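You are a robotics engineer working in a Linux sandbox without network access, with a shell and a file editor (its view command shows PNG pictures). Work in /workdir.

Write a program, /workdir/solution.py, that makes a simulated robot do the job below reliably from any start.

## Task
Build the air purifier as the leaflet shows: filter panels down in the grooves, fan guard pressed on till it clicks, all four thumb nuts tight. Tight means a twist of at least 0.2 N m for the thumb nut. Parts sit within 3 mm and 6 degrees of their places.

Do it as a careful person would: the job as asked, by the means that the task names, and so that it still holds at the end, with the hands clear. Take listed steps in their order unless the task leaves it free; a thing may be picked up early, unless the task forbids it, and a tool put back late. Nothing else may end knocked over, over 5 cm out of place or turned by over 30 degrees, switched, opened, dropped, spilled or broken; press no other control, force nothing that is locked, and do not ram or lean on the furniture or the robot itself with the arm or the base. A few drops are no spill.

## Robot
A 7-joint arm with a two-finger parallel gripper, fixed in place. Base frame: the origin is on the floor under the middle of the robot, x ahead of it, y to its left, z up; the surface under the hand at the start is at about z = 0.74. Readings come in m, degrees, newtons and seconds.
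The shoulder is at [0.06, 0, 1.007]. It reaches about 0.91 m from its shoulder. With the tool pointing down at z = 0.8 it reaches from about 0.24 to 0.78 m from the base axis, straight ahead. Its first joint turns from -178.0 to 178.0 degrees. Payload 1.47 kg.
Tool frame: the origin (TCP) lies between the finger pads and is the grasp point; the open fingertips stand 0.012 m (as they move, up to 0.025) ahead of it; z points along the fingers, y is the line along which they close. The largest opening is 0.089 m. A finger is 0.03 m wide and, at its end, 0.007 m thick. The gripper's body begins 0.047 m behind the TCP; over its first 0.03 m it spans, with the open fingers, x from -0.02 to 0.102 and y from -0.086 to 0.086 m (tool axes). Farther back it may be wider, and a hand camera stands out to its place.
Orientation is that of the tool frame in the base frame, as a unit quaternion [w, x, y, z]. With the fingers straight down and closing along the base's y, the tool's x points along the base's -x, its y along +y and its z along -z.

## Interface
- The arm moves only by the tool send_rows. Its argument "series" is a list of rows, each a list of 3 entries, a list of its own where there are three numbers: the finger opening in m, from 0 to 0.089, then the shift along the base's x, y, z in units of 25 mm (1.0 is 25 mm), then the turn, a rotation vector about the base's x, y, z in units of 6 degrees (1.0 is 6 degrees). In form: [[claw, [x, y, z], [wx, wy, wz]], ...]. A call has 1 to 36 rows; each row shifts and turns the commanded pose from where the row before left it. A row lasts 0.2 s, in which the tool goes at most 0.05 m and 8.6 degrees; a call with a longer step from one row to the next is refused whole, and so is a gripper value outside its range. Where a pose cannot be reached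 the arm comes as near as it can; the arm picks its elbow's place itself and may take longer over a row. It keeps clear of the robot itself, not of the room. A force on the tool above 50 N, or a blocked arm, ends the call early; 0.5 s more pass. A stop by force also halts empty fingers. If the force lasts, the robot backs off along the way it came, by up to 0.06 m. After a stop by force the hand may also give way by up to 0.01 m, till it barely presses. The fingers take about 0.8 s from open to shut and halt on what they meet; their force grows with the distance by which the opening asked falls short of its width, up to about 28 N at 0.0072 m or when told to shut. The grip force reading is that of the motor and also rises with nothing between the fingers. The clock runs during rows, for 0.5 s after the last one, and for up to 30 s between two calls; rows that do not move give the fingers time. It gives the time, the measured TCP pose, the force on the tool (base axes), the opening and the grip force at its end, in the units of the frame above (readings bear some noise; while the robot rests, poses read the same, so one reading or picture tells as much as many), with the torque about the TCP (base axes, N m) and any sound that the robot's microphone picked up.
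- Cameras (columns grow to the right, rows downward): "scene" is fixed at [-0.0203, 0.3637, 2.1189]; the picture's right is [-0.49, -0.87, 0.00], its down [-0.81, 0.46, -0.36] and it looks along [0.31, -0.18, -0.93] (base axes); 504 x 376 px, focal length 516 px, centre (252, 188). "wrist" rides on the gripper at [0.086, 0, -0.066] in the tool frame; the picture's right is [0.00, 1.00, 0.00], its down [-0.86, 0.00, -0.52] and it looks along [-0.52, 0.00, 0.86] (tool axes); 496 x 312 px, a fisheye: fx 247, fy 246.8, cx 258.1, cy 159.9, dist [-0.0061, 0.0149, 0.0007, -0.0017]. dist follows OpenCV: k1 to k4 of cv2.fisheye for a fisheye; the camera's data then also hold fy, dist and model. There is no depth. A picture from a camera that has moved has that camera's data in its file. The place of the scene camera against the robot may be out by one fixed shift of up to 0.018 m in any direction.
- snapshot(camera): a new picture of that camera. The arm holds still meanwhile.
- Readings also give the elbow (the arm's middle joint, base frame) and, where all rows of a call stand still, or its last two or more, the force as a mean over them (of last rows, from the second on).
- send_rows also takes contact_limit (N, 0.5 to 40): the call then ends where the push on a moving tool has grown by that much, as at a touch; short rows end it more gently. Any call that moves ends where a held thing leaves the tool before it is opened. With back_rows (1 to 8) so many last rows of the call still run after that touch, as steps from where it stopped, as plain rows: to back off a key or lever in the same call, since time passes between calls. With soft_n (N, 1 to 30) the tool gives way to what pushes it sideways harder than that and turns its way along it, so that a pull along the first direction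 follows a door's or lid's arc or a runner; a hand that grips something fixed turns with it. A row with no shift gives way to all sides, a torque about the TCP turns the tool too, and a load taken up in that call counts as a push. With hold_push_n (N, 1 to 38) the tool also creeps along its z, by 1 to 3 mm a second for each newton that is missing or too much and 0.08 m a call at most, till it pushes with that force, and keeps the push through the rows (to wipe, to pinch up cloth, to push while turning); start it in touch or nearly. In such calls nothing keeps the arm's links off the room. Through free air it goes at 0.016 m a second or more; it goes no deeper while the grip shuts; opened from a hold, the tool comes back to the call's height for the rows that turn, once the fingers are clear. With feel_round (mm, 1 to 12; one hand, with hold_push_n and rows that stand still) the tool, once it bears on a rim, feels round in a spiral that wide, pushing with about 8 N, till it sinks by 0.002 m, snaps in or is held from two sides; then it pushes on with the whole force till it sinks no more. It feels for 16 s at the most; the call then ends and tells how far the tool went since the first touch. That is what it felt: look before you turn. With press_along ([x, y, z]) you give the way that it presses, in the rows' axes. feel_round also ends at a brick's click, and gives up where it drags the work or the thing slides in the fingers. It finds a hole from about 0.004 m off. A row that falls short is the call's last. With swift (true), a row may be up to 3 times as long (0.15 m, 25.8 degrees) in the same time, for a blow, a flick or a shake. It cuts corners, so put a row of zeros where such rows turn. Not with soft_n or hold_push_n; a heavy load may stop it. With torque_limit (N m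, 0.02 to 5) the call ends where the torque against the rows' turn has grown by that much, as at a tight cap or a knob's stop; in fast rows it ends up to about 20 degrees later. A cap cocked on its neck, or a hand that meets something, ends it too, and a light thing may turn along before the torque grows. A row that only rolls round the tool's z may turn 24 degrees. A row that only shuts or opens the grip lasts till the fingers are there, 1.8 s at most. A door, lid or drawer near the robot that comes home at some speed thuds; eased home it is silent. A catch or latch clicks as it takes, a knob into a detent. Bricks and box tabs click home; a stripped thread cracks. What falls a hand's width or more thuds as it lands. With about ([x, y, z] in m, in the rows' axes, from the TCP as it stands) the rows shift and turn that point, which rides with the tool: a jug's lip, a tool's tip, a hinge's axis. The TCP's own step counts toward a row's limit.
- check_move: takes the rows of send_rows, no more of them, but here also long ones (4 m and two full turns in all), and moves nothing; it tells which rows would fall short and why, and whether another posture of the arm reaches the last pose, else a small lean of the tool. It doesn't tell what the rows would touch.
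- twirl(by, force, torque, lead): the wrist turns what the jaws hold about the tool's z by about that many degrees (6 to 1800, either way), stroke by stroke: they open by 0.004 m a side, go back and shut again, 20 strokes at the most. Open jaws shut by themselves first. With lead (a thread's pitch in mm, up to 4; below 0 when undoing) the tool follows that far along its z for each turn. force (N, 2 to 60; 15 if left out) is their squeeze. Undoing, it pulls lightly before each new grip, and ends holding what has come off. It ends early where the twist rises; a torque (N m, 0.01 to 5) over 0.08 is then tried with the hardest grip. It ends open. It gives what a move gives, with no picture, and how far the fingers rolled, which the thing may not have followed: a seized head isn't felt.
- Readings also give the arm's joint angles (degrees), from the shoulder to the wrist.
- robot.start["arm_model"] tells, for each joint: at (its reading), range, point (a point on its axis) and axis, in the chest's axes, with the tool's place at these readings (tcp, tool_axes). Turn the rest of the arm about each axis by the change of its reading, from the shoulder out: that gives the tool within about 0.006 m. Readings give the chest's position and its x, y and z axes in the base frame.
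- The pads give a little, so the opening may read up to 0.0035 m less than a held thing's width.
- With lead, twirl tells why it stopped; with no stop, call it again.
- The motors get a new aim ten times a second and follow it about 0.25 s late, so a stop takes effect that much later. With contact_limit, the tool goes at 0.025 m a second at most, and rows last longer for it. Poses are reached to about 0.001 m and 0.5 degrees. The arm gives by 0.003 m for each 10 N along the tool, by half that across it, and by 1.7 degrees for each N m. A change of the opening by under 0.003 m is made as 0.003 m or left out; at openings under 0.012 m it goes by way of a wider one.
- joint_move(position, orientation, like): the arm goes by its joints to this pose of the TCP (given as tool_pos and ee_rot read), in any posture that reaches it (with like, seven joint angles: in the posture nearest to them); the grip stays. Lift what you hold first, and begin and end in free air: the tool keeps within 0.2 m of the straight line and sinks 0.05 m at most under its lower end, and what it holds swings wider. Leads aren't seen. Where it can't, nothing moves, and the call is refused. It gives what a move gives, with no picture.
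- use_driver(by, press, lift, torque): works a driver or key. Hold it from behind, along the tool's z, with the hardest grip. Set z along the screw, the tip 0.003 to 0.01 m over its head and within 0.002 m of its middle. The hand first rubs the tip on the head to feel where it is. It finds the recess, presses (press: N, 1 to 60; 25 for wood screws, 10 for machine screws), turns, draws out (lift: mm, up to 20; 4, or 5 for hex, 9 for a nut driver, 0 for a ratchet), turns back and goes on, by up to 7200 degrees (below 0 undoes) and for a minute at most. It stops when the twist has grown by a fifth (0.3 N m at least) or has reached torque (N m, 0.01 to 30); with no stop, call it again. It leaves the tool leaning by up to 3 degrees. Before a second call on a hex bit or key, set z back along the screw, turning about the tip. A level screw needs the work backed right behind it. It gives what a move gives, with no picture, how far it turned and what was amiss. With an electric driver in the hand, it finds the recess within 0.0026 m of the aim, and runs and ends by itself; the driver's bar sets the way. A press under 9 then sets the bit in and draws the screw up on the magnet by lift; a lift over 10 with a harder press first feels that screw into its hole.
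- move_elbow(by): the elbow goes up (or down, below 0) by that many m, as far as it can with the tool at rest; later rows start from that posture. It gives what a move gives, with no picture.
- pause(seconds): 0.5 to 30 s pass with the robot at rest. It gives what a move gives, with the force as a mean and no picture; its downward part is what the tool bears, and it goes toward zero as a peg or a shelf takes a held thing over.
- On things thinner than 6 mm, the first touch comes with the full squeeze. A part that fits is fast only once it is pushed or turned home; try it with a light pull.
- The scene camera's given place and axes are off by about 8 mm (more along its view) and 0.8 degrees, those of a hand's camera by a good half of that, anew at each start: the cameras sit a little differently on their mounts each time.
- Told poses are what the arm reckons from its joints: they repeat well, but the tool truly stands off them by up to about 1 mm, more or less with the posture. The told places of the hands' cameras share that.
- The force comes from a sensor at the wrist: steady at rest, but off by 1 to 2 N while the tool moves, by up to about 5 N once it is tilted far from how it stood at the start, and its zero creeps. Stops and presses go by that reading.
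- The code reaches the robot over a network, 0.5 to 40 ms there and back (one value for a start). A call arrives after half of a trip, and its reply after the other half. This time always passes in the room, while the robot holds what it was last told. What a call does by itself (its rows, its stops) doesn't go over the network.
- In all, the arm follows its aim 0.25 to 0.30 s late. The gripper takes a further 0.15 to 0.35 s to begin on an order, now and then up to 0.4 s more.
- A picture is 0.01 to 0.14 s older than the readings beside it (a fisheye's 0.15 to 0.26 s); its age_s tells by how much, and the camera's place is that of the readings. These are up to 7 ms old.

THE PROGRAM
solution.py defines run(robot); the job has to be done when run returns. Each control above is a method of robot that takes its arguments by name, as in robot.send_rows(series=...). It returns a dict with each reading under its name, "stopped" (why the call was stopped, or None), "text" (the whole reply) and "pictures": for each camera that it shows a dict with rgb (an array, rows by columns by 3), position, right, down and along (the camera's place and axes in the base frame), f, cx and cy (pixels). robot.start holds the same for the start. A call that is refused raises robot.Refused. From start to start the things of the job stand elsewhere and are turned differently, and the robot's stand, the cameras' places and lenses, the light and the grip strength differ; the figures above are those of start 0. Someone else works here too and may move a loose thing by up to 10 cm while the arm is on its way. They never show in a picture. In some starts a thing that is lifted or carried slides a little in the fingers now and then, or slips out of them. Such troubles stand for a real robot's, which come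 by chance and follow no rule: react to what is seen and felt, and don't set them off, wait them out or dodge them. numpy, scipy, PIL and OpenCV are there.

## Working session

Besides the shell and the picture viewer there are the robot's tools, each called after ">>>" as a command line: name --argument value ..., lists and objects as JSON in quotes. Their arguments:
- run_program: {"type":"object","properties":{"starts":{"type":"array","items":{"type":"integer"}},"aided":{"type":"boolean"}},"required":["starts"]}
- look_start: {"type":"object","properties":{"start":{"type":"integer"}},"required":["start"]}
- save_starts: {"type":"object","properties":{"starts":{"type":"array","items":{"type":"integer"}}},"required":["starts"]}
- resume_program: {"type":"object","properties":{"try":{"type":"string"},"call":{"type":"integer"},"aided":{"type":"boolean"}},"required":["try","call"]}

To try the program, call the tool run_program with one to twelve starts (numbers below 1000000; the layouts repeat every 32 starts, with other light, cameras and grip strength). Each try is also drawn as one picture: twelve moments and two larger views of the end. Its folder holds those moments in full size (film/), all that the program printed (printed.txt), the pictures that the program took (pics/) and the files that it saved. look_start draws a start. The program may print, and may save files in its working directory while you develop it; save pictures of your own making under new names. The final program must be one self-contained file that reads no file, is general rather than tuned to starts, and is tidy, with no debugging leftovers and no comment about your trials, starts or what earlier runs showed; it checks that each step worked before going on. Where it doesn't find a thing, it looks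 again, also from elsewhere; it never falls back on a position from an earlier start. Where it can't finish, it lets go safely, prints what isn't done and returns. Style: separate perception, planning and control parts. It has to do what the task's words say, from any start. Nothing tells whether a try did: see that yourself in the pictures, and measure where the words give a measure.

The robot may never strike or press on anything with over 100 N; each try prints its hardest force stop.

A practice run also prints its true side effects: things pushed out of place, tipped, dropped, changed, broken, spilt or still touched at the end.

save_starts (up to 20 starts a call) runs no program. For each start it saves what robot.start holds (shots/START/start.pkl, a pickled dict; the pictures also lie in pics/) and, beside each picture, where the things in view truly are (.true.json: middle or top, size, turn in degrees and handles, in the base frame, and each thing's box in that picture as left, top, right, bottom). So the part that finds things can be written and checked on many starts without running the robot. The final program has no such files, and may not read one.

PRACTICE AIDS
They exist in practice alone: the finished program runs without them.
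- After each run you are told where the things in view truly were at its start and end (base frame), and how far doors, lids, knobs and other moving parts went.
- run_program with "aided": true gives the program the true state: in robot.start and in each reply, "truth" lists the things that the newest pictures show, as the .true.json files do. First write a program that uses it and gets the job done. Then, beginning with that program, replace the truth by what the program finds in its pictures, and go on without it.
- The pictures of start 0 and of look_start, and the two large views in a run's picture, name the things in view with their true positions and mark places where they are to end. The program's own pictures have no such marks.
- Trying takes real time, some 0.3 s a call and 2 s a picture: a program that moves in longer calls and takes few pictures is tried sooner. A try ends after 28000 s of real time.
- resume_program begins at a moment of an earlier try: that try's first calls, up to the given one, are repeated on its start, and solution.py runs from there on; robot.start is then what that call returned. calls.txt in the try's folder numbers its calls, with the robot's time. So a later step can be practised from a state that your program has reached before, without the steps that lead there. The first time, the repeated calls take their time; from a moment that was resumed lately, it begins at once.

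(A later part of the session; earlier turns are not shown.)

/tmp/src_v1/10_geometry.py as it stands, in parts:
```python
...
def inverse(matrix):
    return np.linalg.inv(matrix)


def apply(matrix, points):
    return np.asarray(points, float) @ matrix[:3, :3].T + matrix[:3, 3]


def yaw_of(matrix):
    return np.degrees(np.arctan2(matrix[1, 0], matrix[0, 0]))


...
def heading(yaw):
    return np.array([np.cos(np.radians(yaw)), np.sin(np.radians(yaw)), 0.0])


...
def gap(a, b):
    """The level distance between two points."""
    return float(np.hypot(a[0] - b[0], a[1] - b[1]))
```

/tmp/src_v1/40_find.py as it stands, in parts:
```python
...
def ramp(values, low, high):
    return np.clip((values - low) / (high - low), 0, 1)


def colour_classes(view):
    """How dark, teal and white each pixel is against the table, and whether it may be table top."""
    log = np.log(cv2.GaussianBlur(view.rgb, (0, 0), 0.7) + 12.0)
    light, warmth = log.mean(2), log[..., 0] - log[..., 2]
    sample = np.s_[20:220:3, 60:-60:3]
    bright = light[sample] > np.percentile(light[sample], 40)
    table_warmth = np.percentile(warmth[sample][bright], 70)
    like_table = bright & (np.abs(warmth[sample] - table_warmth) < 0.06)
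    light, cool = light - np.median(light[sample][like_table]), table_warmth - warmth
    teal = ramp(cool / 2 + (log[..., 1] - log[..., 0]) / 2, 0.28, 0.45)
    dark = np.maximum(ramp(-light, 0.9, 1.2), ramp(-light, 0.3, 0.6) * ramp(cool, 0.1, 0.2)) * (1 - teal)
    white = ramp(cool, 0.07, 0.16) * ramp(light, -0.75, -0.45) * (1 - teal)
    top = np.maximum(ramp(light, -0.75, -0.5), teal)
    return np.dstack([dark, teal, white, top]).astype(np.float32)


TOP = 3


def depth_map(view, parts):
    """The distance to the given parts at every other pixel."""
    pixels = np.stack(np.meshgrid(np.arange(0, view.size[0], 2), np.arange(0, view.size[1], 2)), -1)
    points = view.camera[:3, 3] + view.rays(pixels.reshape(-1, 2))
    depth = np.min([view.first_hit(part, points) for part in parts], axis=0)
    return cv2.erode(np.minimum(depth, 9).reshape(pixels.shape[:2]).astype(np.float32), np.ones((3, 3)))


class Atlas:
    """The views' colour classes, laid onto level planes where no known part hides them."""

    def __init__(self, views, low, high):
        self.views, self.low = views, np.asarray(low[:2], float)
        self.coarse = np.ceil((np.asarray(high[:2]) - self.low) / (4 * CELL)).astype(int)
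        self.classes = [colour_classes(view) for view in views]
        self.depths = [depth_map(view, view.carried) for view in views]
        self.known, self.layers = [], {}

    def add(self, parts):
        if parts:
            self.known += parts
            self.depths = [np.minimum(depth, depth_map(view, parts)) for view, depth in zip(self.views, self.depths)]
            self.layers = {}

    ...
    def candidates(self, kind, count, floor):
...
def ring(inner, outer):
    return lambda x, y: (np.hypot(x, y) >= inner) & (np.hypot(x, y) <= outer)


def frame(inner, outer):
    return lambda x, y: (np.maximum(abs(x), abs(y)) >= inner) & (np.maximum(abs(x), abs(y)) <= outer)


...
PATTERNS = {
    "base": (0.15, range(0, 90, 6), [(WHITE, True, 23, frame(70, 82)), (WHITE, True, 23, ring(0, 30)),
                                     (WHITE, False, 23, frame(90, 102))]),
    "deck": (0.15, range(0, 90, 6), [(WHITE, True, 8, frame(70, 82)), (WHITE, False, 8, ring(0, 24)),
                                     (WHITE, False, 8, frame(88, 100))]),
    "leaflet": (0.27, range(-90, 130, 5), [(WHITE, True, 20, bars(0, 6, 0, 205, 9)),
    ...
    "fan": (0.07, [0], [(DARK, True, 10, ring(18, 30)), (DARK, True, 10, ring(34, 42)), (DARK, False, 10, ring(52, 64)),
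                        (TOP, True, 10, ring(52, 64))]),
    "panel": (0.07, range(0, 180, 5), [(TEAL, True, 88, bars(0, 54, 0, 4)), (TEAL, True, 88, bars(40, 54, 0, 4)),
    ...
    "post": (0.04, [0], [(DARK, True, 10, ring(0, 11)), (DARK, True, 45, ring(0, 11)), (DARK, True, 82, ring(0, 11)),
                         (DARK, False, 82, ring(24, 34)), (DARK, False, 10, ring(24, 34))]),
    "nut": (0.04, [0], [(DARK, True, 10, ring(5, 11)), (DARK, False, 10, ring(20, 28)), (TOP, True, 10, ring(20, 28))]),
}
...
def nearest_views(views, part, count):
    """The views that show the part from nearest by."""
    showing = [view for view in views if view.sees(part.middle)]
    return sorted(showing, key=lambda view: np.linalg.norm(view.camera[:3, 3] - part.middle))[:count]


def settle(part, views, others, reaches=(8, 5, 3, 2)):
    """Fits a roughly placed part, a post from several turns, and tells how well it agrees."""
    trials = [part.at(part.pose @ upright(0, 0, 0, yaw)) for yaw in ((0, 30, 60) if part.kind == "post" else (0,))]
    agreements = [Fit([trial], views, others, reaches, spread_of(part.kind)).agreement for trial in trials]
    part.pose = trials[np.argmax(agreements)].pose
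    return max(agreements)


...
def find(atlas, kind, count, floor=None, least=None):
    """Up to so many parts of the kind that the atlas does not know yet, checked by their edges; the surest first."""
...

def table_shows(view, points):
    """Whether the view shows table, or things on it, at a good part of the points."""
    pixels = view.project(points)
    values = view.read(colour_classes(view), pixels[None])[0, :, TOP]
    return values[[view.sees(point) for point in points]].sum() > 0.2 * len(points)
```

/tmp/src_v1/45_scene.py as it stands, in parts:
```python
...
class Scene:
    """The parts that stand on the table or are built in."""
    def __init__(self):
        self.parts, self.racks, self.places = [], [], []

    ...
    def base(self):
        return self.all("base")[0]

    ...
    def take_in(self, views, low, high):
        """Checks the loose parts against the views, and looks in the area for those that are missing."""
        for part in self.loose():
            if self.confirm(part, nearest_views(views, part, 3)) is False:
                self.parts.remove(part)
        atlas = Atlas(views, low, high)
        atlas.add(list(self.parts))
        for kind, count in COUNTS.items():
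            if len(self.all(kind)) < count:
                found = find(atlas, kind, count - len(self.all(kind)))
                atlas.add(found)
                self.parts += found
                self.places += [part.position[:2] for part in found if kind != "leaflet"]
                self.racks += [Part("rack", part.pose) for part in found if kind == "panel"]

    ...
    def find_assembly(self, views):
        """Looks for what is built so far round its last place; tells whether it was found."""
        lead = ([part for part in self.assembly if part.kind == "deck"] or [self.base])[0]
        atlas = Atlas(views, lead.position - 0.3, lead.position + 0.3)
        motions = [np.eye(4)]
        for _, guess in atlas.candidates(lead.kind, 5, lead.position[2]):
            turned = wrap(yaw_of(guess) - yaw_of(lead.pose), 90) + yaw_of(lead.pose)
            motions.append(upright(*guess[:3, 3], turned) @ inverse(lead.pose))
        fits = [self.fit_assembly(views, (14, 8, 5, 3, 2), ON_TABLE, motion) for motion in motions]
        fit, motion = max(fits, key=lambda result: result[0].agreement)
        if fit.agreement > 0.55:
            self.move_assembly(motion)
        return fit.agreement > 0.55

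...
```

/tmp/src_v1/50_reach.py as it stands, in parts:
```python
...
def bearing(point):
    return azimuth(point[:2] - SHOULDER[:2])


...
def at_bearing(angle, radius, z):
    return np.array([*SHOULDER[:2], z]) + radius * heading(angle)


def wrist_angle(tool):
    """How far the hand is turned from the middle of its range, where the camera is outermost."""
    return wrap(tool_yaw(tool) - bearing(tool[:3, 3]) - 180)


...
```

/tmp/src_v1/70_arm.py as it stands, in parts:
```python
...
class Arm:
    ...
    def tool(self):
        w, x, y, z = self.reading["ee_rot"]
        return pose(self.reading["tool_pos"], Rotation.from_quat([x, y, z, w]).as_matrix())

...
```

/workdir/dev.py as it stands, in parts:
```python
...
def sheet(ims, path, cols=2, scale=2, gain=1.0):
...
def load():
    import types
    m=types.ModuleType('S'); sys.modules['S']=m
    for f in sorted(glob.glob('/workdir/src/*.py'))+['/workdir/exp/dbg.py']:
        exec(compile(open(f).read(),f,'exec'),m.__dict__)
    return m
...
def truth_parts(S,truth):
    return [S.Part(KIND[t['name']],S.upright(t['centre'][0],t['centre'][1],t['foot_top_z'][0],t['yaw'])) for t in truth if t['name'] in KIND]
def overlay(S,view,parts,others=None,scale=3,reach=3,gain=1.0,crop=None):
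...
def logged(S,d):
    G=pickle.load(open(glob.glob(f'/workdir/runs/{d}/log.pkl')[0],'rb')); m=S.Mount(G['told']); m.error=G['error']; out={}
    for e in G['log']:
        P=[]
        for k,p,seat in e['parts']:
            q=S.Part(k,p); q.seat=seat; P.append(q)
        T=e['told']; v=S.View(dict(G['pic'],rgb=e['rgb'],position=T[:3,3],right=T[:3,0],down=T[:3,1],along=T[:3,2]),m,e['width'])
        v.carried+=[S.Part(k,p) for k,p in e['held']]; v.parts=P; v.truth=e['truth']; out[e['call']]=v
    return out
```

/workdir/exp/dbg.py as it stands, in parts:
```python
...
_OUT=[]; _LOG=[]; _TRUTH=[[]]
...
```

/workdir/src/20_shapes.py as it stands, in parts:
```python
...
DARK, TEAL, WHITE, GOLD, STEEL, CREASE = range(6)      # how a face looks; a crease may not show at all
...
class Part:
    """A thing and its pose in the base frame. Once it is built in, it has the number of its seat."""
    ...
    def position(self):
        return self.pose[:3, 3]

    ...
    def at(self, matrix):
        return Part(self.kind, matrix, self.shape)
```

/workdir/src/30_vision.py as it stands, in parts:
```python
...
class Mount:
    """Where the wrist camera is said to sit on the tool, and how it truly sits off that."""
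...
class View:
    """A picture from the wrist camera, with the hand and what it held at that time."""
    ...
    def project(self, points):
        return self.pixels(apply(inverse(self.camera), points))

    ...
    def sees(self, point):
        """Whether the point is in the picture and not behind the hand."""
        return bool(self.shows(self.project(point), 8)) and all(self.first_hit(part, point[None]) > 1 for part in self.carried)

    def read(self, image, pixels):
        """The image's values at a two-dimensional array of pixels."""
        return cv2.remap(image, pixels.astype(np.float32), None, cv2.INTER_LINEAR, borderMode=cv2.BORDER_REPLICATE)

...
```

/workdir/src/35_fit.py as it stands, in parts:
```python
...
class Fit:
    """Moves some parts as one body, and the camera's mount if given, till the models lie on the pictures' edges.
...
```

View /tmp/a.png

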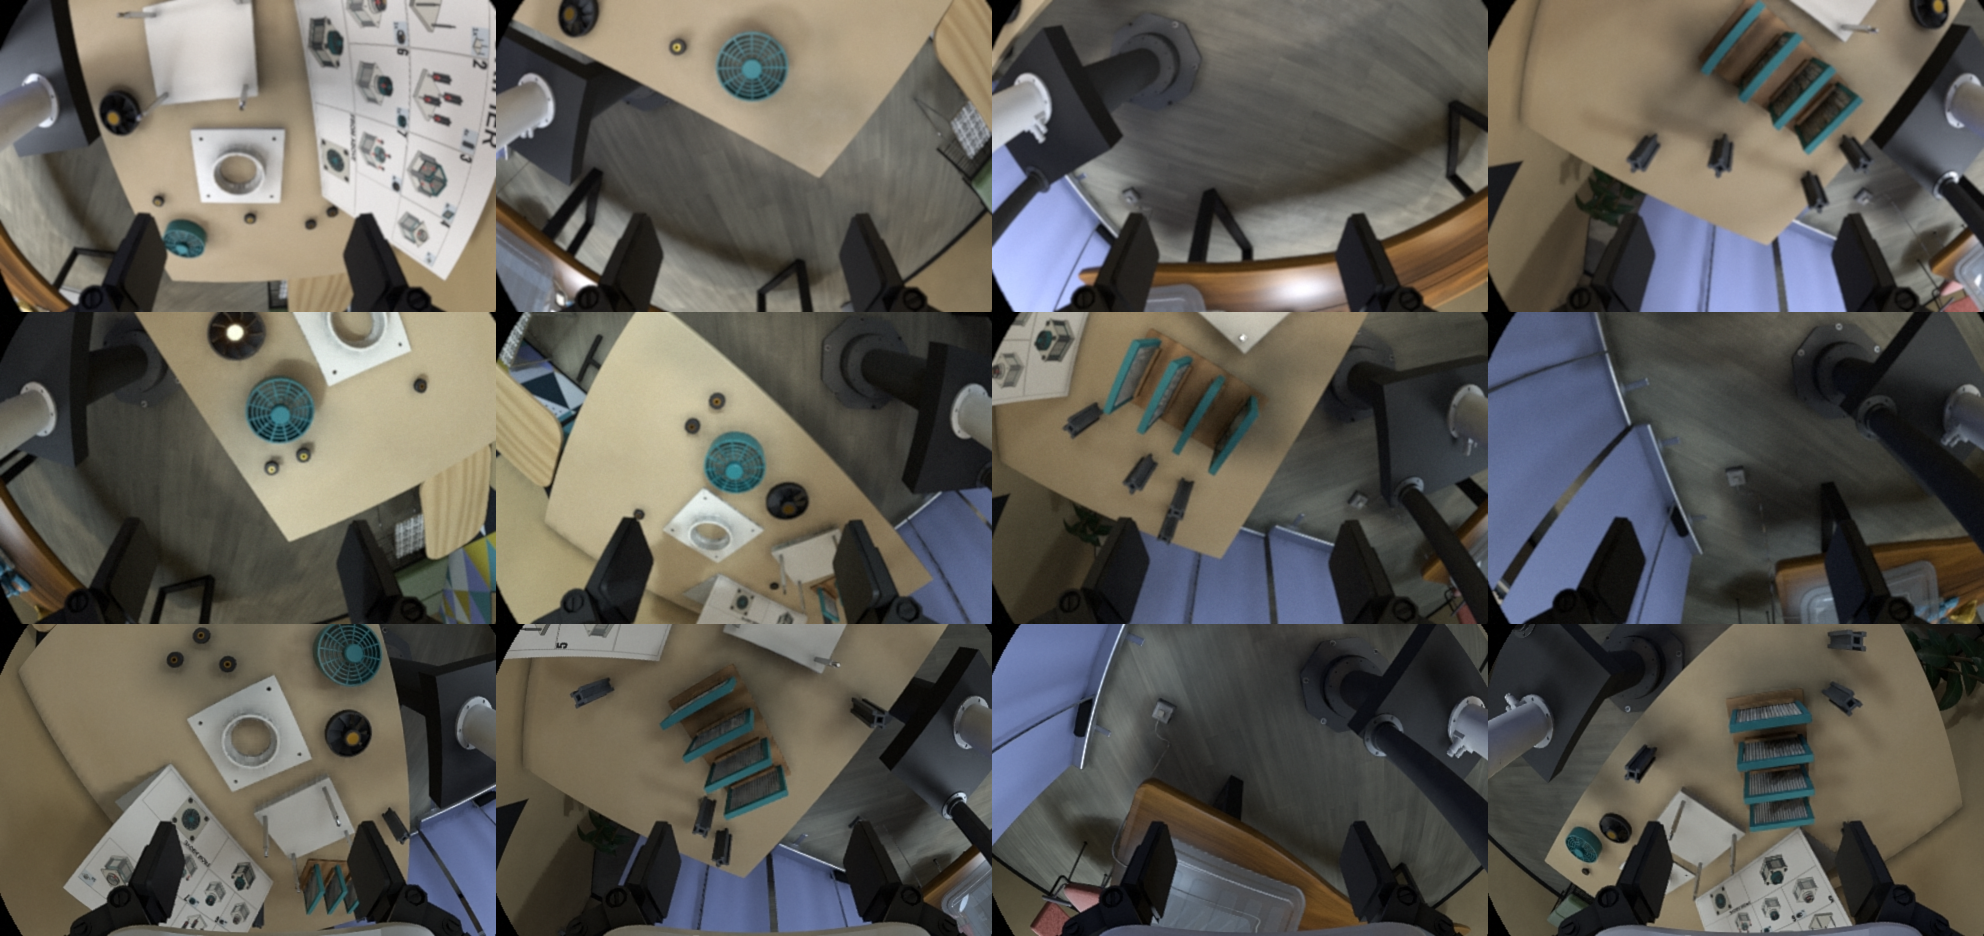

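```bash
cd /workdir && cat > t3.py <<'E'
import dev,sys,numpy as np,cv2
S=dev.load()
for d in ['010_start9']+['011_start%d'%i for i in range(8)]:
    L=dev.logged(S,d); vs=[v for c,v in L.items() if not v.parts]
    T=dev.truth_parts(S,list({(t['name'],tuple(t['centre'])):t for v in vs for t in v.truth}.values()))
    pts=np.array([[*(p.position[:2]+0.03*S.heading(a)[:2]),0.74] for p in T if p.kind in('nut','post') for a in range(0,360,45)])
    wp=np.array([S.apply(p.pose,(x,y,0.008 if p.kind=='deck' else 0.0234)) for p in T if p.kind in('deck','base') for x,y in ((.07,0),(0,.07),(-.07,0),(0,-.07),(.06,.03),(-.06,-.03))])
    out=[];out2=[]
    for v in vs:
        log=np.log(cv2.GaussianBlur(v.rgb,(0,0),1.5)+12)
        for P,o in((pts,out),(wp,out2)):
            ok=[v.sees(p) for p in P]
            if sum(ok)>5:
                c=v.read(log,v.project(P[ok])[None])[0]
                o.append(np.median(np.c_[c.mean(1),c[:,0]-c[:,2],c[:,1]-(c[:,0]+c[:,2])/2],0))
    out=np.array(out);out2=np.array(out2)
    print(d,'table',out.min(0).round(2),out.max(0).round(2),'white',out2.min(0).round(2),out2.max(0).round(2))
E
python t3.py
```

```text
010_start9 table [4.72 0.2  0.06] [5.39 0.28 0.07] white [ 5.14 -0.03  0.03] [5.56 0.02 0.04]
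011_start0 table [4.37 0.23 0.03] [5.26 0.33 0.05] white [4.83 0.03 0.01] [5.27 0.1  0.01]
011_start1 table [4.44 0.04 0.05] [4.8  0.27 0.06] white [ 4.91 -0.01  0.02] [5.12 0.04 0.02]
011_start2 table [4.53 0.17 0.06] [5.19 0.36 0.07] white [4.84 0.04 0.03] [5.25 0.08 0.03]
011_start3 table [4.6  0.   0.03] [5.49 0.3  0.05] white [5.09 0.   0.01] [5.42 0.04 0.01]
011_start4 table [4.82 0.23 0.03] [5.15 0.27 0.04] white [ 5.24  0.01 -0.  ] [5.45 0.05 0.  ]
011_start5 table [4.49 0.19 0.06] [5.12 0.35 0.07] white [5.08 0.04 0.02] [5.39 0.11 0.02]
011_start6 table [4.69 0.04 0.04] [5.42 0.32 0.05] white [5.12 0.   0.01] [5.48 0.07 0.01]
011_start7 table [4.52 0.16 0.06] [5.28 0.3  0.07] white [ 4.95 -0.01  0.03] [5.33 0.07 0.03]
```

```bash
cd /workdir && python - <<'E'
import re
p='src/40_find.py'; s=open(p).read()
a=s.index('def colour_classes'); b=s.index('def depth_map')
s=s[:a]+'''def colour_classes(view):
    """How dark, teal, white and tan each pixel is against the table, which is the commonest warm colour."""
    log = np.log(cv2.GaussianBlur(view.rgb, (0, 0), 0.7) + 12.0)
    light, warmth = log.mean(2), log[..., 0] - log[..., 2]
    warm = (warmth > 0.14) & (warmth < 0.5) & (light > np.median(light))
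    if warm.mean() < 0.02:
        return np.zeros((*light.shape, 4), np.float32)
    light, cool = light - np.median(light[warm]), np.median(warmth[warm]) - warmth
    teal = ramp(cool / 2 + (log[..., 1] - log[..., 0]) / 2, 0.28, 0.45)
    dark = np.maximum(ramp(-light, 0.9, 1.2), ramp(-light, 0.3, 0.6) * ramp(cool, 0.1, 0.2)) * (1 - teal)
    white = ramp(cool, 0.07, 0.16) * ramp(light, -0.75, -0.45) * (1 - teal)
    tan = ramp(-cool, -0.16, -0.08) * ramp(light, -1.0, -0.7)
    return np.dstack([dark, teal, white, tan]).astype(np.float32)


TAN = 3


'''+s[b:]
s=s.replace('''(WHITE, True, 23, ring(0, 30)),
                                     (WHITE, False, 23, frame(90, 102))]''','''(WHITE, True, 23, ring(0, 30)),
                                     (WHITE, False, 23, frame(90, 102)), (TAN, True, 10, frame(94, 110))]''')
s=s.replace('''(WHITE, False, 8, frame(88, 100))]''','''(WHITE, False, 8, frame(88, 100)), (DARK, False, 8, frame(88, 100))]''')
s=s.replace('(TOP, True, 10, ring(52, 64))','(TAN, True, 10, ring(52, 64))').replace('(TOP, True, 10, ring(20, 28))','(TAN, True, 10, ring(20, 28))')
s=s.replace('(DARK, False, 82, ring(24, 34)), (DARK, False, 10, ring(24, 34))]','(DARK, False, 82, ring(24, 34)), (TAN, True, 5, ring(24, 34))]')
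a=s.index('def table_shows')
s=s[:a]+'''def table_shows(view, points):
    """Whether the view shows table, or things on it, at a good part of the points."""
    classes = view.read(colour_classes(view), view.project(points)[None])[0]
    return (classes[:, TAN] + classes[:, TEAL])[[view.sees(point) for point in points]].sum() > 0.15 * len(points)
'''
open(p,'w').write(s)
E
cat > tfind2.py <<'E'
from dev import *
import time
S=load()
for d in sys.argv[1:]:
    t0=time.time()
    if d.startswith('006'):
        G=pickle.load(open(f'runs/{d}/log.pkl','rb')); m=S.Mount(G['mount'])
        V=[S.View(e['pic'],m,0.089) for e in G['log']]; sv=[v for v,e in zip(V,G['log']) if e['tag']=='survey']; cv=V[len(sv):]; tr=[e['truth'] for e in G['log']]
    else:
        V=[v for v in logged(S,d).values() if not v.parts]; m=V[0].mount; m.error=np.eye(4)
        sv=[v for v in V if v.tool[2,3]>1.05]; cv=V[len(sv):]; tr=[v.truth for v in V]
    T=truth_parts(S,list({(t['name'],tuple(np.round(t['centre'],2))):t for e in tr for t in e}.values()))
    area=((-0.35, -0.85), (1.05, 1.0)); base=S.find(S.Atlas(sv,*area),'base',3,least=0.2)
    q=S.Fit(base[:1],cv,reaches=(20,14,8,5,3,2),mount=m).agreement if cv else 0
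    sc=S.Scene(); sc.parts=base[:1]; sc.take_in(V,*area)
    err=[min([S.gap(p.position,t.position)*1000 for p in sc.parts if p.kind==t.kind]+[999]) for t in T]
    print(d,len(base),round(q,2),len(sc.parts),[(t.kind,int(e)) for t,e in zip(T,err) if e>2.5],round(time.time()-t0),''.join(str(int(S.table_shows(v,np.array([S.at_bearing(S.bearing(v.tool[:3,3])-np.sign(S.wrist_angle(v.tool))*k,r,.74) for k in (22,26,30) for r in np.arange(.35,.8,.04)])))) for v in sv),[int(S.bearing(sv[k].tool[:3,3])) for k in (0,-1)],'parts at',int(min(S.bearing(t.position) for t in T)),int(max(S.bearing(t.position) for t in T)),flush=True)
E
export OMP_NUM_THREADS=1 OPENBLAS_NUM_THREADS=1; (python tfind2.py 010_start9 011_start{0,1,2,3,4,5,6,7} > /tmp/o1 2>&1 &  python tfind2.py 006_start{0,1,2,3,4,6,8,10,13,15} > /tmp/o2 2>&1; wait); cat /tmp/o1 /tmp/o2
```

```text
010_start9 2 0.97 17 [] 22 111111111111110 [40, 94] parts at -43 51
011_start0 3 0.96 17 [] 21 11111111111111 [29, 101] parts at -45 64
011_start1 1 0.96 17 [] 24 111110001001111111 [-23, -23] parts at -47 59
011_start2 2 0.95 17 [] 18 1111111110 [15, 123] parts at 0 91
011_start3 2 0.94 17 [] 23 11111111111100 [27, 99] parts at -55 52
011_start4 2 0 17 [('base', 3), ('post', 6), ('post', 5), ('post', 8), ('post', 5), ('panel', 4), ('panel', 4), ('panel', 4), ('panel', 5), ('deck', 3), ('fan', 2), ('guard', 4), ('nut', 2)] 23 1110110011111111000 [-4, 121] parts at -55 60
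011_start5 1 0.97 17 [] 23 111110000001111111 [39, 21] parts at -49 64
011_start6 3 0.96 17 [] 19 111111111111 [75, 111] parts at 4 100
011_start7 3 0.96 17 [] 21 1111111111111100 [60, 96] parts at -41 56
006_start0 2 0.95 17 [] 17 11111110 [73, -52] parts at -45 64
006_start1 1 0.96 17 [] 16 11111100 [-55, 70] parts at -47 59
006_start2 3 0.96 17 [] 17 1111111 [-8, 99] parts at 0 91
006_start3 2 0.95 17 [] 18 11111111 [62, -63] parts at -55 52
006_start4 2 0.94 17 [] 18 01111111 [-63, 62] parts at -55 60
006_start6 3 0.96 17 [] 16 1111111 [104, -3] parts at 4 100
006_start8 2 0.93 17 [('post', 2), ('nut', 2), ('nut', 2), ('nut', 3)] 17 1111110 [105, -2] parts at 5 98
006_start10 2 0.93 17 [] 16 1111111 [60, -47] parts at -39 60
006_start13 2 0.93 16 [('post', 144)] 15 1111111 [58, -49] parts at -41 60
006_start15 2 0.96 17 [] 17 11111110 [65, -60] parts at -52 61
```

```bash
cd /workdir && python - <<'E'
p='src/40_find.py'; s=open(p).read()
s=s.replace("teal = ramp(cool / 2 + (log[..., 1] - log[..., 0]) / 2, 0.28, 0.45)","green = log[..., 1] - log[..., 0]\n    teal = ramp(cool / 2 + green / 2, 0.28, 0.45) * ramp(green, 0.08, 0.16)")
open(p,'w').write(s)
E
cat > t3.py <<'E'
from dev import *
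S=load(); S._OUT.append(sys.stdout)
d='006_start13'
G=pickle.load(open(f'runs/{d}/log.pkl','rb')); m=S.Mount(G['mount'])
V=[S.View(e['pic'],m,0.089) for e in G['log']]; sv=[v for v,e in zip(V,G['log']) if e['tag']=='survey']; cv=V[len(sv):]; tr=[e['truth'] for e in G['log']]
T=truth_parts(S,list({(t['name'],tuple(np.round(t['centre'],2))):t for e in tr for t in e}.values()))
print([(t.position*1000).round() for t in T if t.kind=='post'])
area=((-0.35, -0.85), (1.05, 1.0)); base=S.find(S.Atlas(sv,*area),'base',3,least=0.2)
q=S.Fit(base[:1],cv,reaches=(20,14,8,5,3,2),mount=m).agreement
sc=S.Scene(); sc.parts=base[:1]; sc.take_in(V,*area)
sheet([overlay(S,v,[t for t in T if t.kind=='post'],T,scale=2) for v in sv[:2]],'/tmp/a.png',scale=1)
E
python t3.py | grep -v nut
```

```text
[array([349., 446., 740.]), array([409., 578., 740.]), array([429., 652., 740.]), array([648., 233., 740.])]
    base 0.29 0.82 [473.7 194.2 740.0]
    base 0.17 0.21 [814.4 501.7 740.0]
    base 0.17 0.39 [891.2 469.9 740.0]
    base 0.17 0.16 [619.7 -88.9 740.0]
    base 0.16 0.20 [752.3 495.2 740.0]
    leaflet 0.24 0.22 [822.3 541.8 740.0]
    leaflet 0.22 0.10 [-108.4 -406.6 740.0]
    leaflet 0.20 0.21 [163.7 405.5 740.0]
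    leaflet 0.20 0.09 [-100.5 -395.9 740.0]
    leaflet 0.20 0.07 [-46.0 -392.0 740.0]
    deck 0.41 0.94 [625.2 -41.1 740.0]
    guard 0.40 0.85 [410.8 -156.0 740.0]
    panel 0.57 0.80 [610.0 402.6 750.0]
    panel 0.52 0.82 [433.8 439.0 750.0]
    panel 0.50 0.84 [492.7 426.8 750.0]
    panel 0.49 0.84 [551.3 414.6 750.0]
    fan 0.87 1.00 [398.4 -14.3 740.0]
    post 0.54 0.83 [428.3 651.5 740.0]
    post 0.54 0.92 [348.3 445.4 740.0]
    post 0.48 0.88 [408.0 577.4 740.0]
    post 0.24 0.93 [647.9 232.7 740.0]
```

View /tmp/a.png

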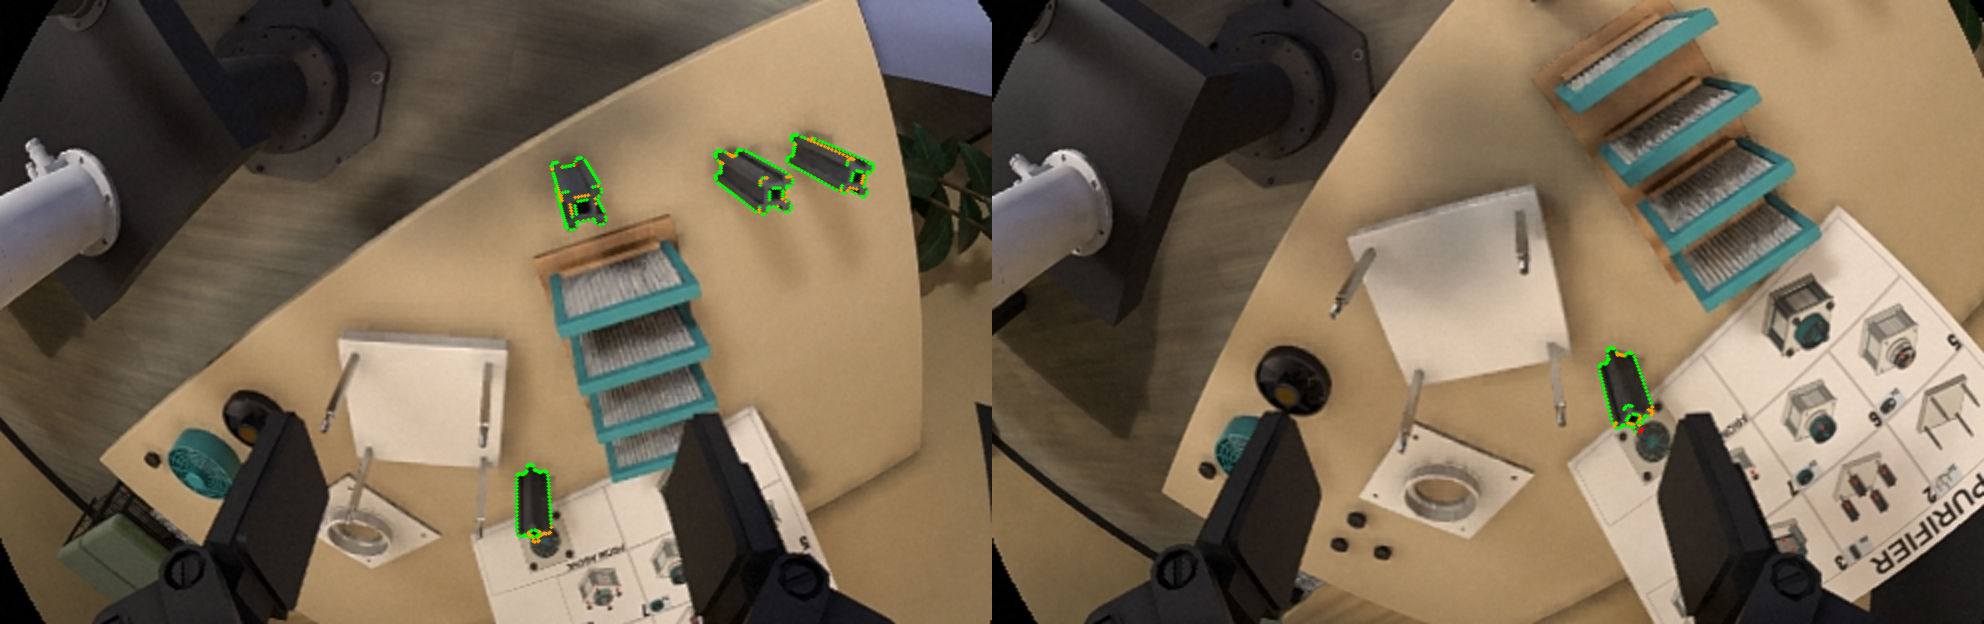

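```bash
cd /workdir && cat > t3.py <<'E'
from dev import *
S=load()
def get(d):
    if d.startswith('006'):
        G=pickle.load(open(f'runs/{d}/log.pkl','rb')); m=S.Mount(G['mount'])
        V=[S.View(e['pic'],m,0.089) for e in G['log']]; sv=[v for v,e in zip(V,G['log']) if e['tag']=='survey']; cv=V[len(sv):]; tr=[e['truth'] for e in G['log']]
    else:
        V=[v for v in logged(S,d).values() if not v.parts]; m=V[0].mount; m.error=np.eye(4)
        sv=[v for v in V if v.tool[2,3]>1.05]; cv=V[len(sv):]; tr=[v.truth for v in V]
    T=truth_parts(S,list({(t['name'],tuple(np.round(t['centre'],2))):t for e in tr for t in e}.values()))
    base=[t for t in T if t.kind=='base']
    if cv: S.Fit([base[0].at(base[0].pose)],cv,reaches=(20,14,8,5,3,2),mount=m)
    return V,T,base[0]
if __name__=='__main__':
  for d in sys.argv[1:]:
    V,T,base=get(d)
    A=S.Atlas(V,(-0.35, -0.85), (1.05, 1.0)); A.add([base]); out=[]
    for score,g in A.candidates('leaflet',3,0.74):
        p=S.Part('leaflet',g); a=S.settle(p,S.nearest_views(V,p,4),[base]); rel=S.inverse(base.pose)@p.pose
        out.append('%.2f %.2f (%d %d %d)'%(score,a,*(p.position[:2]*1000),S.yaw_of(p.pose)))
    print(d,'base',(base.position[:2]*1000).round(),' | '.join(out),flush=True)
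E
export OMP_NUM_THREADS=1 OPENBLAS_NUM_THREADS=1; (python t3.py 010_start9 011_start{0,1,2,3,4,5,6,7} > /tmp/o1 2>&1 &  python t3.py 006_start{0,1,2,3,4,6,8,10,13,15} > /tmp/o2 2>&1; wait); cat /tmp/o1 /tmp/o2
```

```text
010_start9 base [478.  77.] 0.91 0.99 (686 110 1) | 0.46 0.51 (683 241 1) | 0.40 0.57 (688 23 1)
011_start0 base [487. 154.] 0.84 0.96 (643 244 -1) | 0.52 0.00 (-347 824 0) | 0.49 0.00 (343 1004 -89)
011_start1 base [508.  80.] 0.94 0.95 (682 56 7) | 0.49 0.46 (666 186 7) | 0.38 0.62 (692 -26 7)
011_start2 base [392. 393.] 0.90 1.00 (500 618 42) | 0.48 0.49 (411 716 42) | 0.39 0.00 (-211 1004 -89)
011_start3 base [369.  86.] 0.80 0.97 (668 5 2) | 0.58 0.00 (361 1007 -89) | 0.41 0.17 (836 245 -80)
011_start4 base [456.  21.] 0.87 0.61 (633 -87 8) | 0.46 0.37 (832 -295 89) | 0.43 0.00 (10 398 0)
011_start5 base [464. 219.] 0.87 1.00 (637 146 0) | 0.48 0.46 (638 278 0) | 0.38 0.55 (636 62 0)
011_start6 base [275. 343.] 0.84 0.96 (521 509 40) | 0.57 0.00 (-350 794 0) | 0.40 0.43 (437 607 40)
011_start7 base [561. 149.] 0.87 1.00 (728 134 8) | 0.41 0.00 (391 1004 -89) | 0.40 0.49 (709 263 8)
006_start0 base [487. 154.] 0.83 0.85 (643 244 -1) | 0.41 0.52 (647 374 -1) | 0.41 0.51 (852 495 -78)
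006_start1 base [508.  80.] 0.91 1.00 (682 57 7) | 0.48 0.48 (664 200 7) | 0.40 0.68 (692 -26 6)
006_start2 base [392. 393.] 0.97 0.98 (501 619 41) | 0.48 0.53 (405 725 41) | 0.44 0.00 (703 1007 -89)
006_start3 base [369.  86.] 0.70 0.92 (668 5 2) | 0.37 0.51 (663 134 2) | 0.33 0.49 (875 -312 61)
006_start4 base [456.  21.] 0.91 0.91 (629 -85 7) | 0.43 0.37 (610 55 7) | 0.34 0.00 (841 -355 75)
006_start6 base [275. 343.] 0.74 0.89 (521 509 40) | 0.41 0.46 (429 617 40) | 0.35 0.39 (772 992 -50)
006_start8 base [280. 518.] 0.94 0.87 (399 630 47) | 0.47 0.00 (553 1007 -89) | 0.43 0.40 (305 717 47)
006_start10 base [409. 222.] 0.94 0.92 (691 115 0) | 0.48 0.41 (841 341 -84) | 0.40 0.62 (690 258 0)
006_start13 base [479. 199.] 0.24 0.21 (820 541 -82) | 0.22 0.10 (-108 -406 107) | 0.20 0.21 (163 405 45)
006_start15 base [341.  35.] 0.96 0.94 (647 93 6) | 0.50 0.31 (849 -173 71) | 0.49 0.56 (631 235 6)
```

```bash
cd /workdir && cat > t4.py <<'E'
from t3 import *
for d in sys.argv[1:]:
    V,T,base=get(d); H=0
    for v in V:
        if v.tool[2,3]>1.04:
            log=np.log(cv2.GaussianBlur(v.rgb,(0,0),1)+12); light=log.mean(2); w=(log[...,0]-log[...,2])[light>np.median(light)]
            H=H+np.histogram(w,np.arange(-0.1,0.71,0.04))[0]
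    print(d,' '.join('%3d'%h for h in 100*H/H.max()))
E
python t4.py 011_start{0,1,2,4,5} 006_start{8,10,13,15}; python -c "
import numpy as np;print(' '*10,' '.join('%3d'%(100*x) for x in np.arange(-0.08,0.7,0.04)))"
```

```text
011_start0   5   5  16  48 100  53  23  33  78  88  70  74  18   1   0   0   0   0   0   0
011_start1   8  32  85  65  13   5   7  19  59 100  39  11   2   0   0   0   0   0   0   0
011_start2   6  15  55  41  71  64  50  56 100  55  90  89  17   1   0   0   0   0   0   0
011_start4  10  11  82 100  86  25   9  18  81  84  24  18   7   1   0   0   0   0   0   0
011_start5   7   5  27  68 100  29   7   4   8  34  83  67  20   7   3   0   0   0   0   0
006_start8   1   4  50  26  28  29  27  19  28  56 100  83  26  20  10   1   0   0   0   0
006_start10   2   5  41  46  83  46  39  83 100  60  81  67  26   8   1   0   0   0   0   0
006_start13   0   1   6   5   3   6  23  67  34  20   8   8  25  59 100  65  19   6   2   0
006_start15   5  13  96  57  19  36  63  90 100  58  16   3   5   1   0   0   0   0   0   0
            -8  -4   0   3   8  12  15  20  24  27  32  36  40  44  48  52  56  60  64  68
```

```bash
cd /workdir && python - <<'E'
p='src/40_find.py'; s=open(p).read()
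a=s.index('def colour_classes'); b=s.index('def depth_map')
s=s[:a]+'''TAN = 3      # the colour class after dark, teal and white


def tones(view):
    """The lightness, warmth and greenness of each pixel."""
    log = np.log(cv2.GaussianBlur(view.rgb, (0, 0), 0.7) + 12.0)
    return log.mean(2), log[..., 0] - log[..., 2], log[..., 1] - log[..., 0]


class Palette:
    """Tells colours apart against the table, which is the warmest of the large bright surfaces."""

    def __init__(self):
        self.samples, self.table = [], 0.0

    def learn(self, view):
        light, warmth, _ = tones(view)
        self.samples.append(warmth[light > np.median(light)][::17])
        self.table = np.percentile(np.concatenate(self.samples), 80)

    def classes(self, view):
        """How dark, teal, white and tan each pixel is."""
        light, warmth, green = tones(view)
        table = (np.abs(warmth - self.table + 0.02) < 0.1) & (light > np.percentile(light, 40))
        if table.mean() < 0.02:
            return np.zeros((*light.shape, 4), np.float32)
        light, cool = light - np.median(light[table]), np.median(warmth[table]) - warmth
        green = green - np.median(green[table])
        teal = ramp((cool + green) / 2, 0.33, 0.5) * ramp(green, 0.18, 0.28)
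        dark = np.maximum(ramp(-light, 0.9, 1.2), ramp(-light, 0.3, 0.6) * ramp(cool, 0.1, 0.2)) * (1 - teal)
        white = ramp(cool, 0.07, 0.16) * ramp(light, -0.75, -0.45) * (1 - teal)
        tan = ramp(-cool, -0.16, -0.08) * ramp(light, -1.0, -0.7)
        return np.dstack([dark, teal, white, tan]).astype(np.float32)

    def table_shows(self, view, points):
        """Whether the view shows table, or teal parts on it, at a good part of the points."""
        classes = view.read(self.classes(view), view.project(points)[None])[0]
        return (classes[:, TAN] + classes[:, TEAL])[[view.sees(point) for point in points]].sum() > 0.15 * len(points)


'''+s[b:]
s=s[:s.index('\n\ndef table_shows')]
s=s.replace("def __init__(self, views, low, high):","def __init__(self, views, palette, low, high):").replace("[colour_classes(view) for view in views]","[palette.classes(view) for view in views]")
open(p,'w').write(s)
p='src/45_scene.py'; s=open(p).read()
s=s.replace("self.parts, self.racks, self.places = [], [], []","self.parts, self.racks, self.places, self.palette = [], [], [], Palette()")
s=s.replace("Atlas(views, low","Atlas(views, self.palette, low").replace("Atlas(views, lead","Atlas(views, self.palette, lead")
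open(p,'w').write(s)
p='tfind2.py'; s=open(p).read()
s=s.replace("area=((-0.35, -0.85), (1.05, 1.0)); base=S.find(S.Atlas(sv,*area)","sc=S.Scene(); [sc.palette.learn(v) for v in sv]; area=((-0.35, -0.85), (1.05, 1.0)); base=S.find(S.Atlas(sv,sc.palette,*area)").replace("sc=S.Scene(); sc.parts","sc.parts").replace("S.table_shows","sc.palette.table_shows")
open(p,'w').write(s)
E
export OMP_NUM_THREADS=1 OPENBLAS_NUM_THREADS=1; (python tfind2.py 010_start9 011_start{0,1,2,3,4,5,6,7} > /tmp/o1 2>&1 &  python tfind2.py 006_start{0,1,2,3,4,6,8,10,13,15} > /tmp/o2 2>&1; wait); cat /tmp/o1 /tmp/o2
```

```text
010_start9 2 0.97 17 [] 23 111111111111000 [40, 94] parts at -43 51
011_start0 3 0.96 17 [] 22 11111111111000 [29, 101] parts at -45 64
011_start1 1 0.96 17 [] 24 111100001001111111 [-23, -23] parts at -47 59
011_start2 2 0.95 17 [] 18 1111111000 [15, 123] parts at 0 91
011_start3 2 0.94 17 [] 23 11111111110000 [27, 99] parts at -55 52
011_start4 2 0 17 [('base', 3), ('post', 6), ('post', 5), ('post', 8), ('post', 5), ('panel', 4), ('panel', 4), ('panel', 4), ('panel', 5), ('deck', 3), ('fan', 2), ('guard', 4), ('nut', 2)] 24 1110110011111111000 [-4, 121] parts at -55 60
011_start5 1 0.97 17 [] 24 111110000001111111 [39, 21] parts at -49 64
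011_start6 3 0.96 17 [] 20 111111111100 [75, 111] parts at 4 100
011_start7 2 0.96 17 [] 21 1111111111111000 [60, 96] parts at -41 56
006_start0 3 0.95 17 [] 18 11111110 [73, -52] parts at -45 64
006_start1 1 0.96 17 [] 17 11111100 [-55, 70] parts at -47 59
006_start2 3 0.96 17 [] 17 1111111 [-8, 99] parts at 0 91
006_start3 2 0.95 17 [] 17 11111111 [62, -63] parts at -55 52
006_start4 2 0.94 17 [] 18 01111111 [-63, 62] parts at -55 60
006_start6 3 0.96 17 [] 16 1111111 [104, -3] parts at 4 100
006_start8 2 0.93 17 [('post', 2), ('nut', 2), ('nut', 2), ('nut', 3)] 17 1111100 [105, -2] parts at 5 98
006_start10 2 0.93 17 [] 16 1111111 [60, -47] parts at -39 60
006_start13 2 0.93 17 [] 16 1111110 [58, -49] parts at -41 60
006_start15 2 0.96 17 [] 18 11111110 [65, -60] parts at -52 61
```

```bash
cd /workdir && grep -n "palette\|Palette" src/*.py | cut -c1-150; sed -n 1,400p runs/011_start5/out.txt | grep -v "^    " | sed -n 20,90p | cut -c1-170
```

```text
src/40_find.py:24:class Palette:
src/40_find.py:66:    def __init__(self, views, palette, low, high):
src/40_find.py:69:        self.classes = [palette.classes(view) for view in views]
src/45_scene.py:22:        self.parts, self.racks, self.places, self.palette = [], [], [], Palette()
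src/45_scene.py:53:        atlas = Atlas(views, self.palette, low, high)
src/45_scene.py:92:        atlas = Atlas(views, self.palette, lead.position - 0.3, lead.position + 0.3)
 go #40 t51 z245.1 off[0.1 -0.2 0.1] F[0.0 -0.1 0.2] w88.7  
 go #42 t55 z245.2 off[0.1 0.1 0.1] F[0.1 -0.1 0.2] w88.7  
 go #44 t58 z245.0 off[-0.1 0.4 -0.1] F[-0.0 -0.1 0.1] w88.7  
calibration 0.97 [2.8 2.9 -0.1 0.1 0.4 -0.0] vs truth 0.3 -0.5 -0.5 yaw 0.1 tilt 0.0/0
found [('base', '0.3 -0.5 -0.5 y'), ('leaflet', ''), ('deck', '0.2 -0.6 -0.7 y'), ('guard', '0.7 -1.4 -1.1 y'), ('panel', '0.8 -0.6 0.1 ya'), ('panel', '0.6 -0.6 0.2 ya')
post 0.60 [321.6 543.3 740.0] lean [-0.0 0.0 0.0]
 go #47 t84 z127.0 off[-0.3 -0.1 0.2] F[0.2 0.1 -0.1] w44.3  
  confirm post 0.83 82 [-0.8 0.5 0.3 0.0 -0.0 -0.4] vs truth 0.9 -1.2 -0.1 yaw -0.4 tilt 0.0/0
 down #50 t87 z87.3 off[-0.2 0.0 0.2] F[0.1 -0.1 0.3] w44.3  
  confirm post 0.67 82 [-0.0 -0.1 0.8 0.0 -0.0 -0.1] vs truth 0.8 -1.2 0.8 yaw -0.6 tilt 0.0/0
 shut #52 t88 z87.4 off[-0.1 -0.1 0.3] F[0.1 -0.1 0.2] w27.9  
  hold 0.69 58 [-0.2 0.3 -0.7 -0.3 -0.0 0.0] vs truth 0.2 -0.3 0.8 yaw -0.4 tilt 0.0/0
 go #54 t93 z242.1 off[-0.2 0.0 0.0] F[0.3 -0.5 -0.4] w27.9  
  held 1 0.86 59 [-0.2 0.1 -0.7 0.1 0.1 -0.1] vs truth -0.4 -1.0 -0.4 yaw -0.1 tilt 0.2/0
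  assembly 0.97 173 0.20 [-0.6 0.2 -0.3 -0.0 0.0 -0.2] vs truth -0.4 -0.3 -0.8 yaw -0.1 tilt 0.0/0
  held 1 0.88 58 [0.0 0.1 0.0 0.1 0.1 -0.1] vs truth -0.2 -0.3 0.2 yaw -0.1 tilt 0.2/0
  held 1 0.72 54 [0.2 0.2 0.2 0.2 -0.1 0.0] vs truth -0.1 -1.0 0.2 yaw 0.0 tilt 0.1/0
 lowered 0 [0.0 0.0 0.0] height 0.96 #60 t102 z112.2 off[0.8 0.6 0.0] F[-0.3 -0.3 0.7] w27.9 stopped in row 30: touch 
  assembly 0.88 242 0.13 [0.5 -0.1 0.6 0.0 0.0 0.2] vs truth 0.2 -0.5 -0.3 yaw 0.0 tilt 0.0/0
  inspect 0.84 77 [0.3 -0.0 -0.2 0.0 0.0 0.1] vs truth -0.4 -0.9 -0.4 yaw 0.1 tilt 0.0/0
post 0.61 [258.3 396.9 740.0] lean [0.0 -0.0 0.0]
 go #65 t110 z126.6 off[-0.3 -0.4 -0.1] F[0.4 0.2 -0.1] w44.0  
  confirm post 0.77 83 [-0.6 -0.7 1.1 0.0 -0.0 -1.4] vs truth -0.2 -0.8 0.8 yaw -0.3 tilt 0.0/0
 down #68 t113 z88.1 off[0.1 -0.0 0.2] F[0.3 0.0 0.4] w44.0  
  confirm post 0.69 85 [0.3 0.1 -0.0 0.0 -0.0 0.0] vs truth 0.1 -0.7 0.8 yaw -0.3 tilt 0.0/0
 shut #70 t114 z88.0 off[0.1 0.1 0.1] F[0.3 -0.1 0.4] w27.9  
  hold 0.71 63 [-0.0 0.4 -0.1 -0.0 -0.1 -0.1] vs truth 0.4 -0.2 0.7 yaw 0.6 tilt 0.0/0
 go #72 t119 z242.9 off[-0.0 -0.4 0.0] F[0.1 -0.4 -0.4] w27.9  
  held 1 0.86 56 [-0.2 0.0 -0.6 0.0 0.0 -0.0] vs truth -0.3 -0.4 -0.1 yaw 0.2 tilt 0.1/0
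  assembly 0.97 143 0.25 [0.2 0.2 -0.5 -0.0 -0.0 0.1] vs truth 0.4 -0.3 -0.8 yaw 0.1 tilt 0.0/0
  held 1 0.81 57 [-0.0 -0.0 -0.1 0.0 -0.0 -0.0] vs truth 0.3 -0.8 0.5 yaw 0.2 tilt 0.1/0
  held 1 0.76 55 [0.1 0.1 0.1 0.1 -0.1 -0.0] vs truth 0.3 -0.5 0.3 yaw 0.2 tilt 0.1/0
 lowered 0 [0.0 0.0 0.0] height 0.91 #78 t127 z112.8 off[-0.0 0.2 0.0] F[-0.2 -0.2 0.5] w27.9 stopped in row 29: touch 
  assembly 0.93 192 0.14 [-0.2 -0.1 0.2 -0.0 0.0 0.0] vs truth 0.2 -0.4 -0.6 yaw 0.1 tilt 0.0/0
  inspect 0.83 76 [0.3 0.2 0.3 0.0 -0.0 -0.1] vs truth 0.3 -0.4 -0.2 yaw 0.1 tilt 0.0/0
post 1.35 [489.3 595.5 740.0] lean [6.6 -13.5 0.0]
 go #83 t136 z129.8 off[0.2 0.1 0.0] F[-0.1 0.0 0.0] w44.0  
  confirm post 0.91 87 [-1.4 0.7 0.4 0.0 -0.0 4.0] vs truth -0.0 -0.8 0.1 yaw 0.1 tilt 0.0/0
 down #86 t139 z87.2 off[0.0 -0.1 -0.4] F[-0.1 -0.1 0.2] w44.0  
  confirm post 0.77 86 [0.2 0.2 0.2 -0.0 -0.0 -0.1] vs truth 0.2 -0.6 0.2 yaw 0.0 tilt 0.0/0
 shut #88 t141 z87.5 off[0.0 -0.0 -0.1] F[-0.1 -0.2 0.3] w27.9  
  hold 0.67 60 [0.1 0.5 -0.1 -0.2 -0.2 -0.2] vs truth 0.6 -1.3 0.1 yaw 0.1 tilt 0.0/0
 go #90 t145 z243.5 off[0.3 0.0 0.3] F[-0.1 -0.4 -0.4] w27.9  
  held 1 0.93 60 [0.0 0.1 -0.1 0.0 -0.0 -0.0] vs truth 0.8 -0.9 -0.1 yaw 0.2 tilt 0.3/0
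  assembly 0.85 236 0.23 [1.2 0.2 0.1 0.0 0.0 -0.4] vs truth 1.4 -0.2 -0.5 yaw -0.2 tilt 0.0/0
  held 1 0.93 60 [0.0 0.0 0.0 0.0 0.0 0.0] vs truth -0.3 -0.4 0.2 yaw -0.3 tilt 0.3/0
  held 1 0.92 59 [-0.3 -0.1 -0.2 -0.0 0.1 0.0] vs truth 0.0 -0.4 0.2 yaw -0.3 tilt 0.2/0
 lowered 0 [0.0 0.0 0.0] height 86.71 #96 t150 z199.1 off[-0.6 -0.4 0.0] F[-0.5 -0.2 0.0] w27.9 stopped in row 9: touch 
  held 1 0.97 60 [-0.5 -0.2 -0.3 -0.1 0.3 0.0] vs truth 0.4 -0.3 -0.7 yaw -0.3 tilt 0.4/1
 lowered 1 [0.9 0.0 0.0] height 86.60 #99 t152 z199.3 off[-0.5 -0.3 0.0] F[-1.3 -0.8 0.1] w27.9 stopped in row 3: touch 
  held 1 0.93 60 [-0.2 -0.1 0.1 -0.1 0.2 0.0] vs truth 0.2 -1.3 -0.6 yaw -0.2 tilt 0.6/1
 lowered 2 [0.0 0.9 0.0] height 86.84 #102 t154 z199.4 off[-0.1 0.6 0.0] F[-1.0 -0.6 0.1] w27.9 stopped in row 3: touch 
  held 1 0.90 60 [-0.2 -0.1 0.0 -0.0 0.1 -0.0] vs truth 0.2 -0.1 -0.7 yaw -0.3 tilt 0.2/0
 lowered 3 [-0.9 0.0 0.0] height 85.47 #105 t156 z198.0 off[-0.4 -0.0 0.0] F[-0.6 -0.4 -0.6] w27.9 stopped in row 3: touch 
  held 1 0.88 60 [-0.3 -0.1 -0.1 -0.0 0.2 0.1] vs truth -0.8 -1.0 -0.7 yaw -0.2 tilt 0.3/0
 lowered 4 [-0.0 -0.9 0.0] height 87.00 #108 t159 z199.6 off[0.1 0.3 0.0] F[-0.9 -0.5 0.3] w27.9 stopped in row 3: touch 
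  held 1 0.90 60 [-0.4 -0.2 -0.2 -0.2 0.3 -0.0] vs truth -0.2 -0.6 -1.3 yaw -0.1 tilt 0.8/1
 lowered 5 [1.7 0.0 0.0] height 86.31 #111 t161 z199.1 off[-0.3 0.5 0.0] F[-3.3 -1.1 1.4] w27.9 stopped in row 3: touch 
  held 1 0.93 60 [-0.5 -0.2 -0.0 -0.2 0.4 -0.0] vs truth -0.2 -0.6 -1.2 yaw -0.1 tilt 0.6/1
 lowered 6 [-1.2 1.2 0.0] height 86.32 #114 t163 z199.1 off[0.3 0.6 0.0] F[-0.3 -0.3 -0.4] w27.9 stopped in row 3: touch 
  held 1 0.97 60 [-0.1 -0.1 0.1 -0.1 0.1 0.0] vs truth -0.4 -1.0 -0.9 yaw -0.1 tilt 0.2/0
 lowered 7 [-0.0 -1.7 0.0] height 86.57 #117 t165 z199.2 off[-0.1 0.4 0.0] F[-1.8 0.1 0.4] w27.9 stopped in row 3: touch 
  held 1 0.98 59 [-0.8 -0.4 -0.2 -0.3 0.6 0.0] vs truth -0.1 -1.3 -1.3 yaw 0.4 tilt 0.8/1
 lowered 8 [1.2 1.2 0.0] height 86.20 #120 t167 z199.0 off[-0.2 -0.5 0.0] F[-1.9 -0.5 0.2] w27.9 stopped in row 3: touch 
  held 1 0.95 59 [-0.2 -0.1 0.3 -0.1 0.3 -0.0] vs truth -0.0 -0.5 -0.8 yaw -0.2 tilt 0.2/0
 lowered 9 [-1.7 0.0 0.0] height 86.68 #123 t169 z199.1 off[0.5 0.4 0.0] F[-0.5 -0.4 0.0] w27.9 stopped in row 3: touch 
  held 1 0.95 56 [-0.1 -0.0 0.1 -0.1 0.1 0.0] vs truth 0.1 -1.2 -0.7 yaw -0.1 tilt 0.3/1
 lowered 10 [1.2 -1.2 0.0] height 86.73 #126 t171 z199.1 off[-0.4 0.0 0.0] F[-3.3 -0.5 0.7] w27.9 stopped in row 3: touch 
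  held 1 0.93 56 [-0.5 -0.3 0.0 -0.2 0.4 0.0] vs truth 0.5 -0.7 -0.7 yaw -0.2 tilt 0.8/1
 lowered 11 [0.0 1.7 0.0] height 86.66 #129 t173 z199.0 off[0.1 -0.0 0.0] F[-2.3 -1.8 0.4] w27.9 stopped in row 3: touch 
  held 1 0.91 55 [-0.3 -0.1 0.2 -0.2 0.3 -0.0] vs truth 0.8 -0.8 -0.4 yaw -0.2 tilt 0.2/0
```

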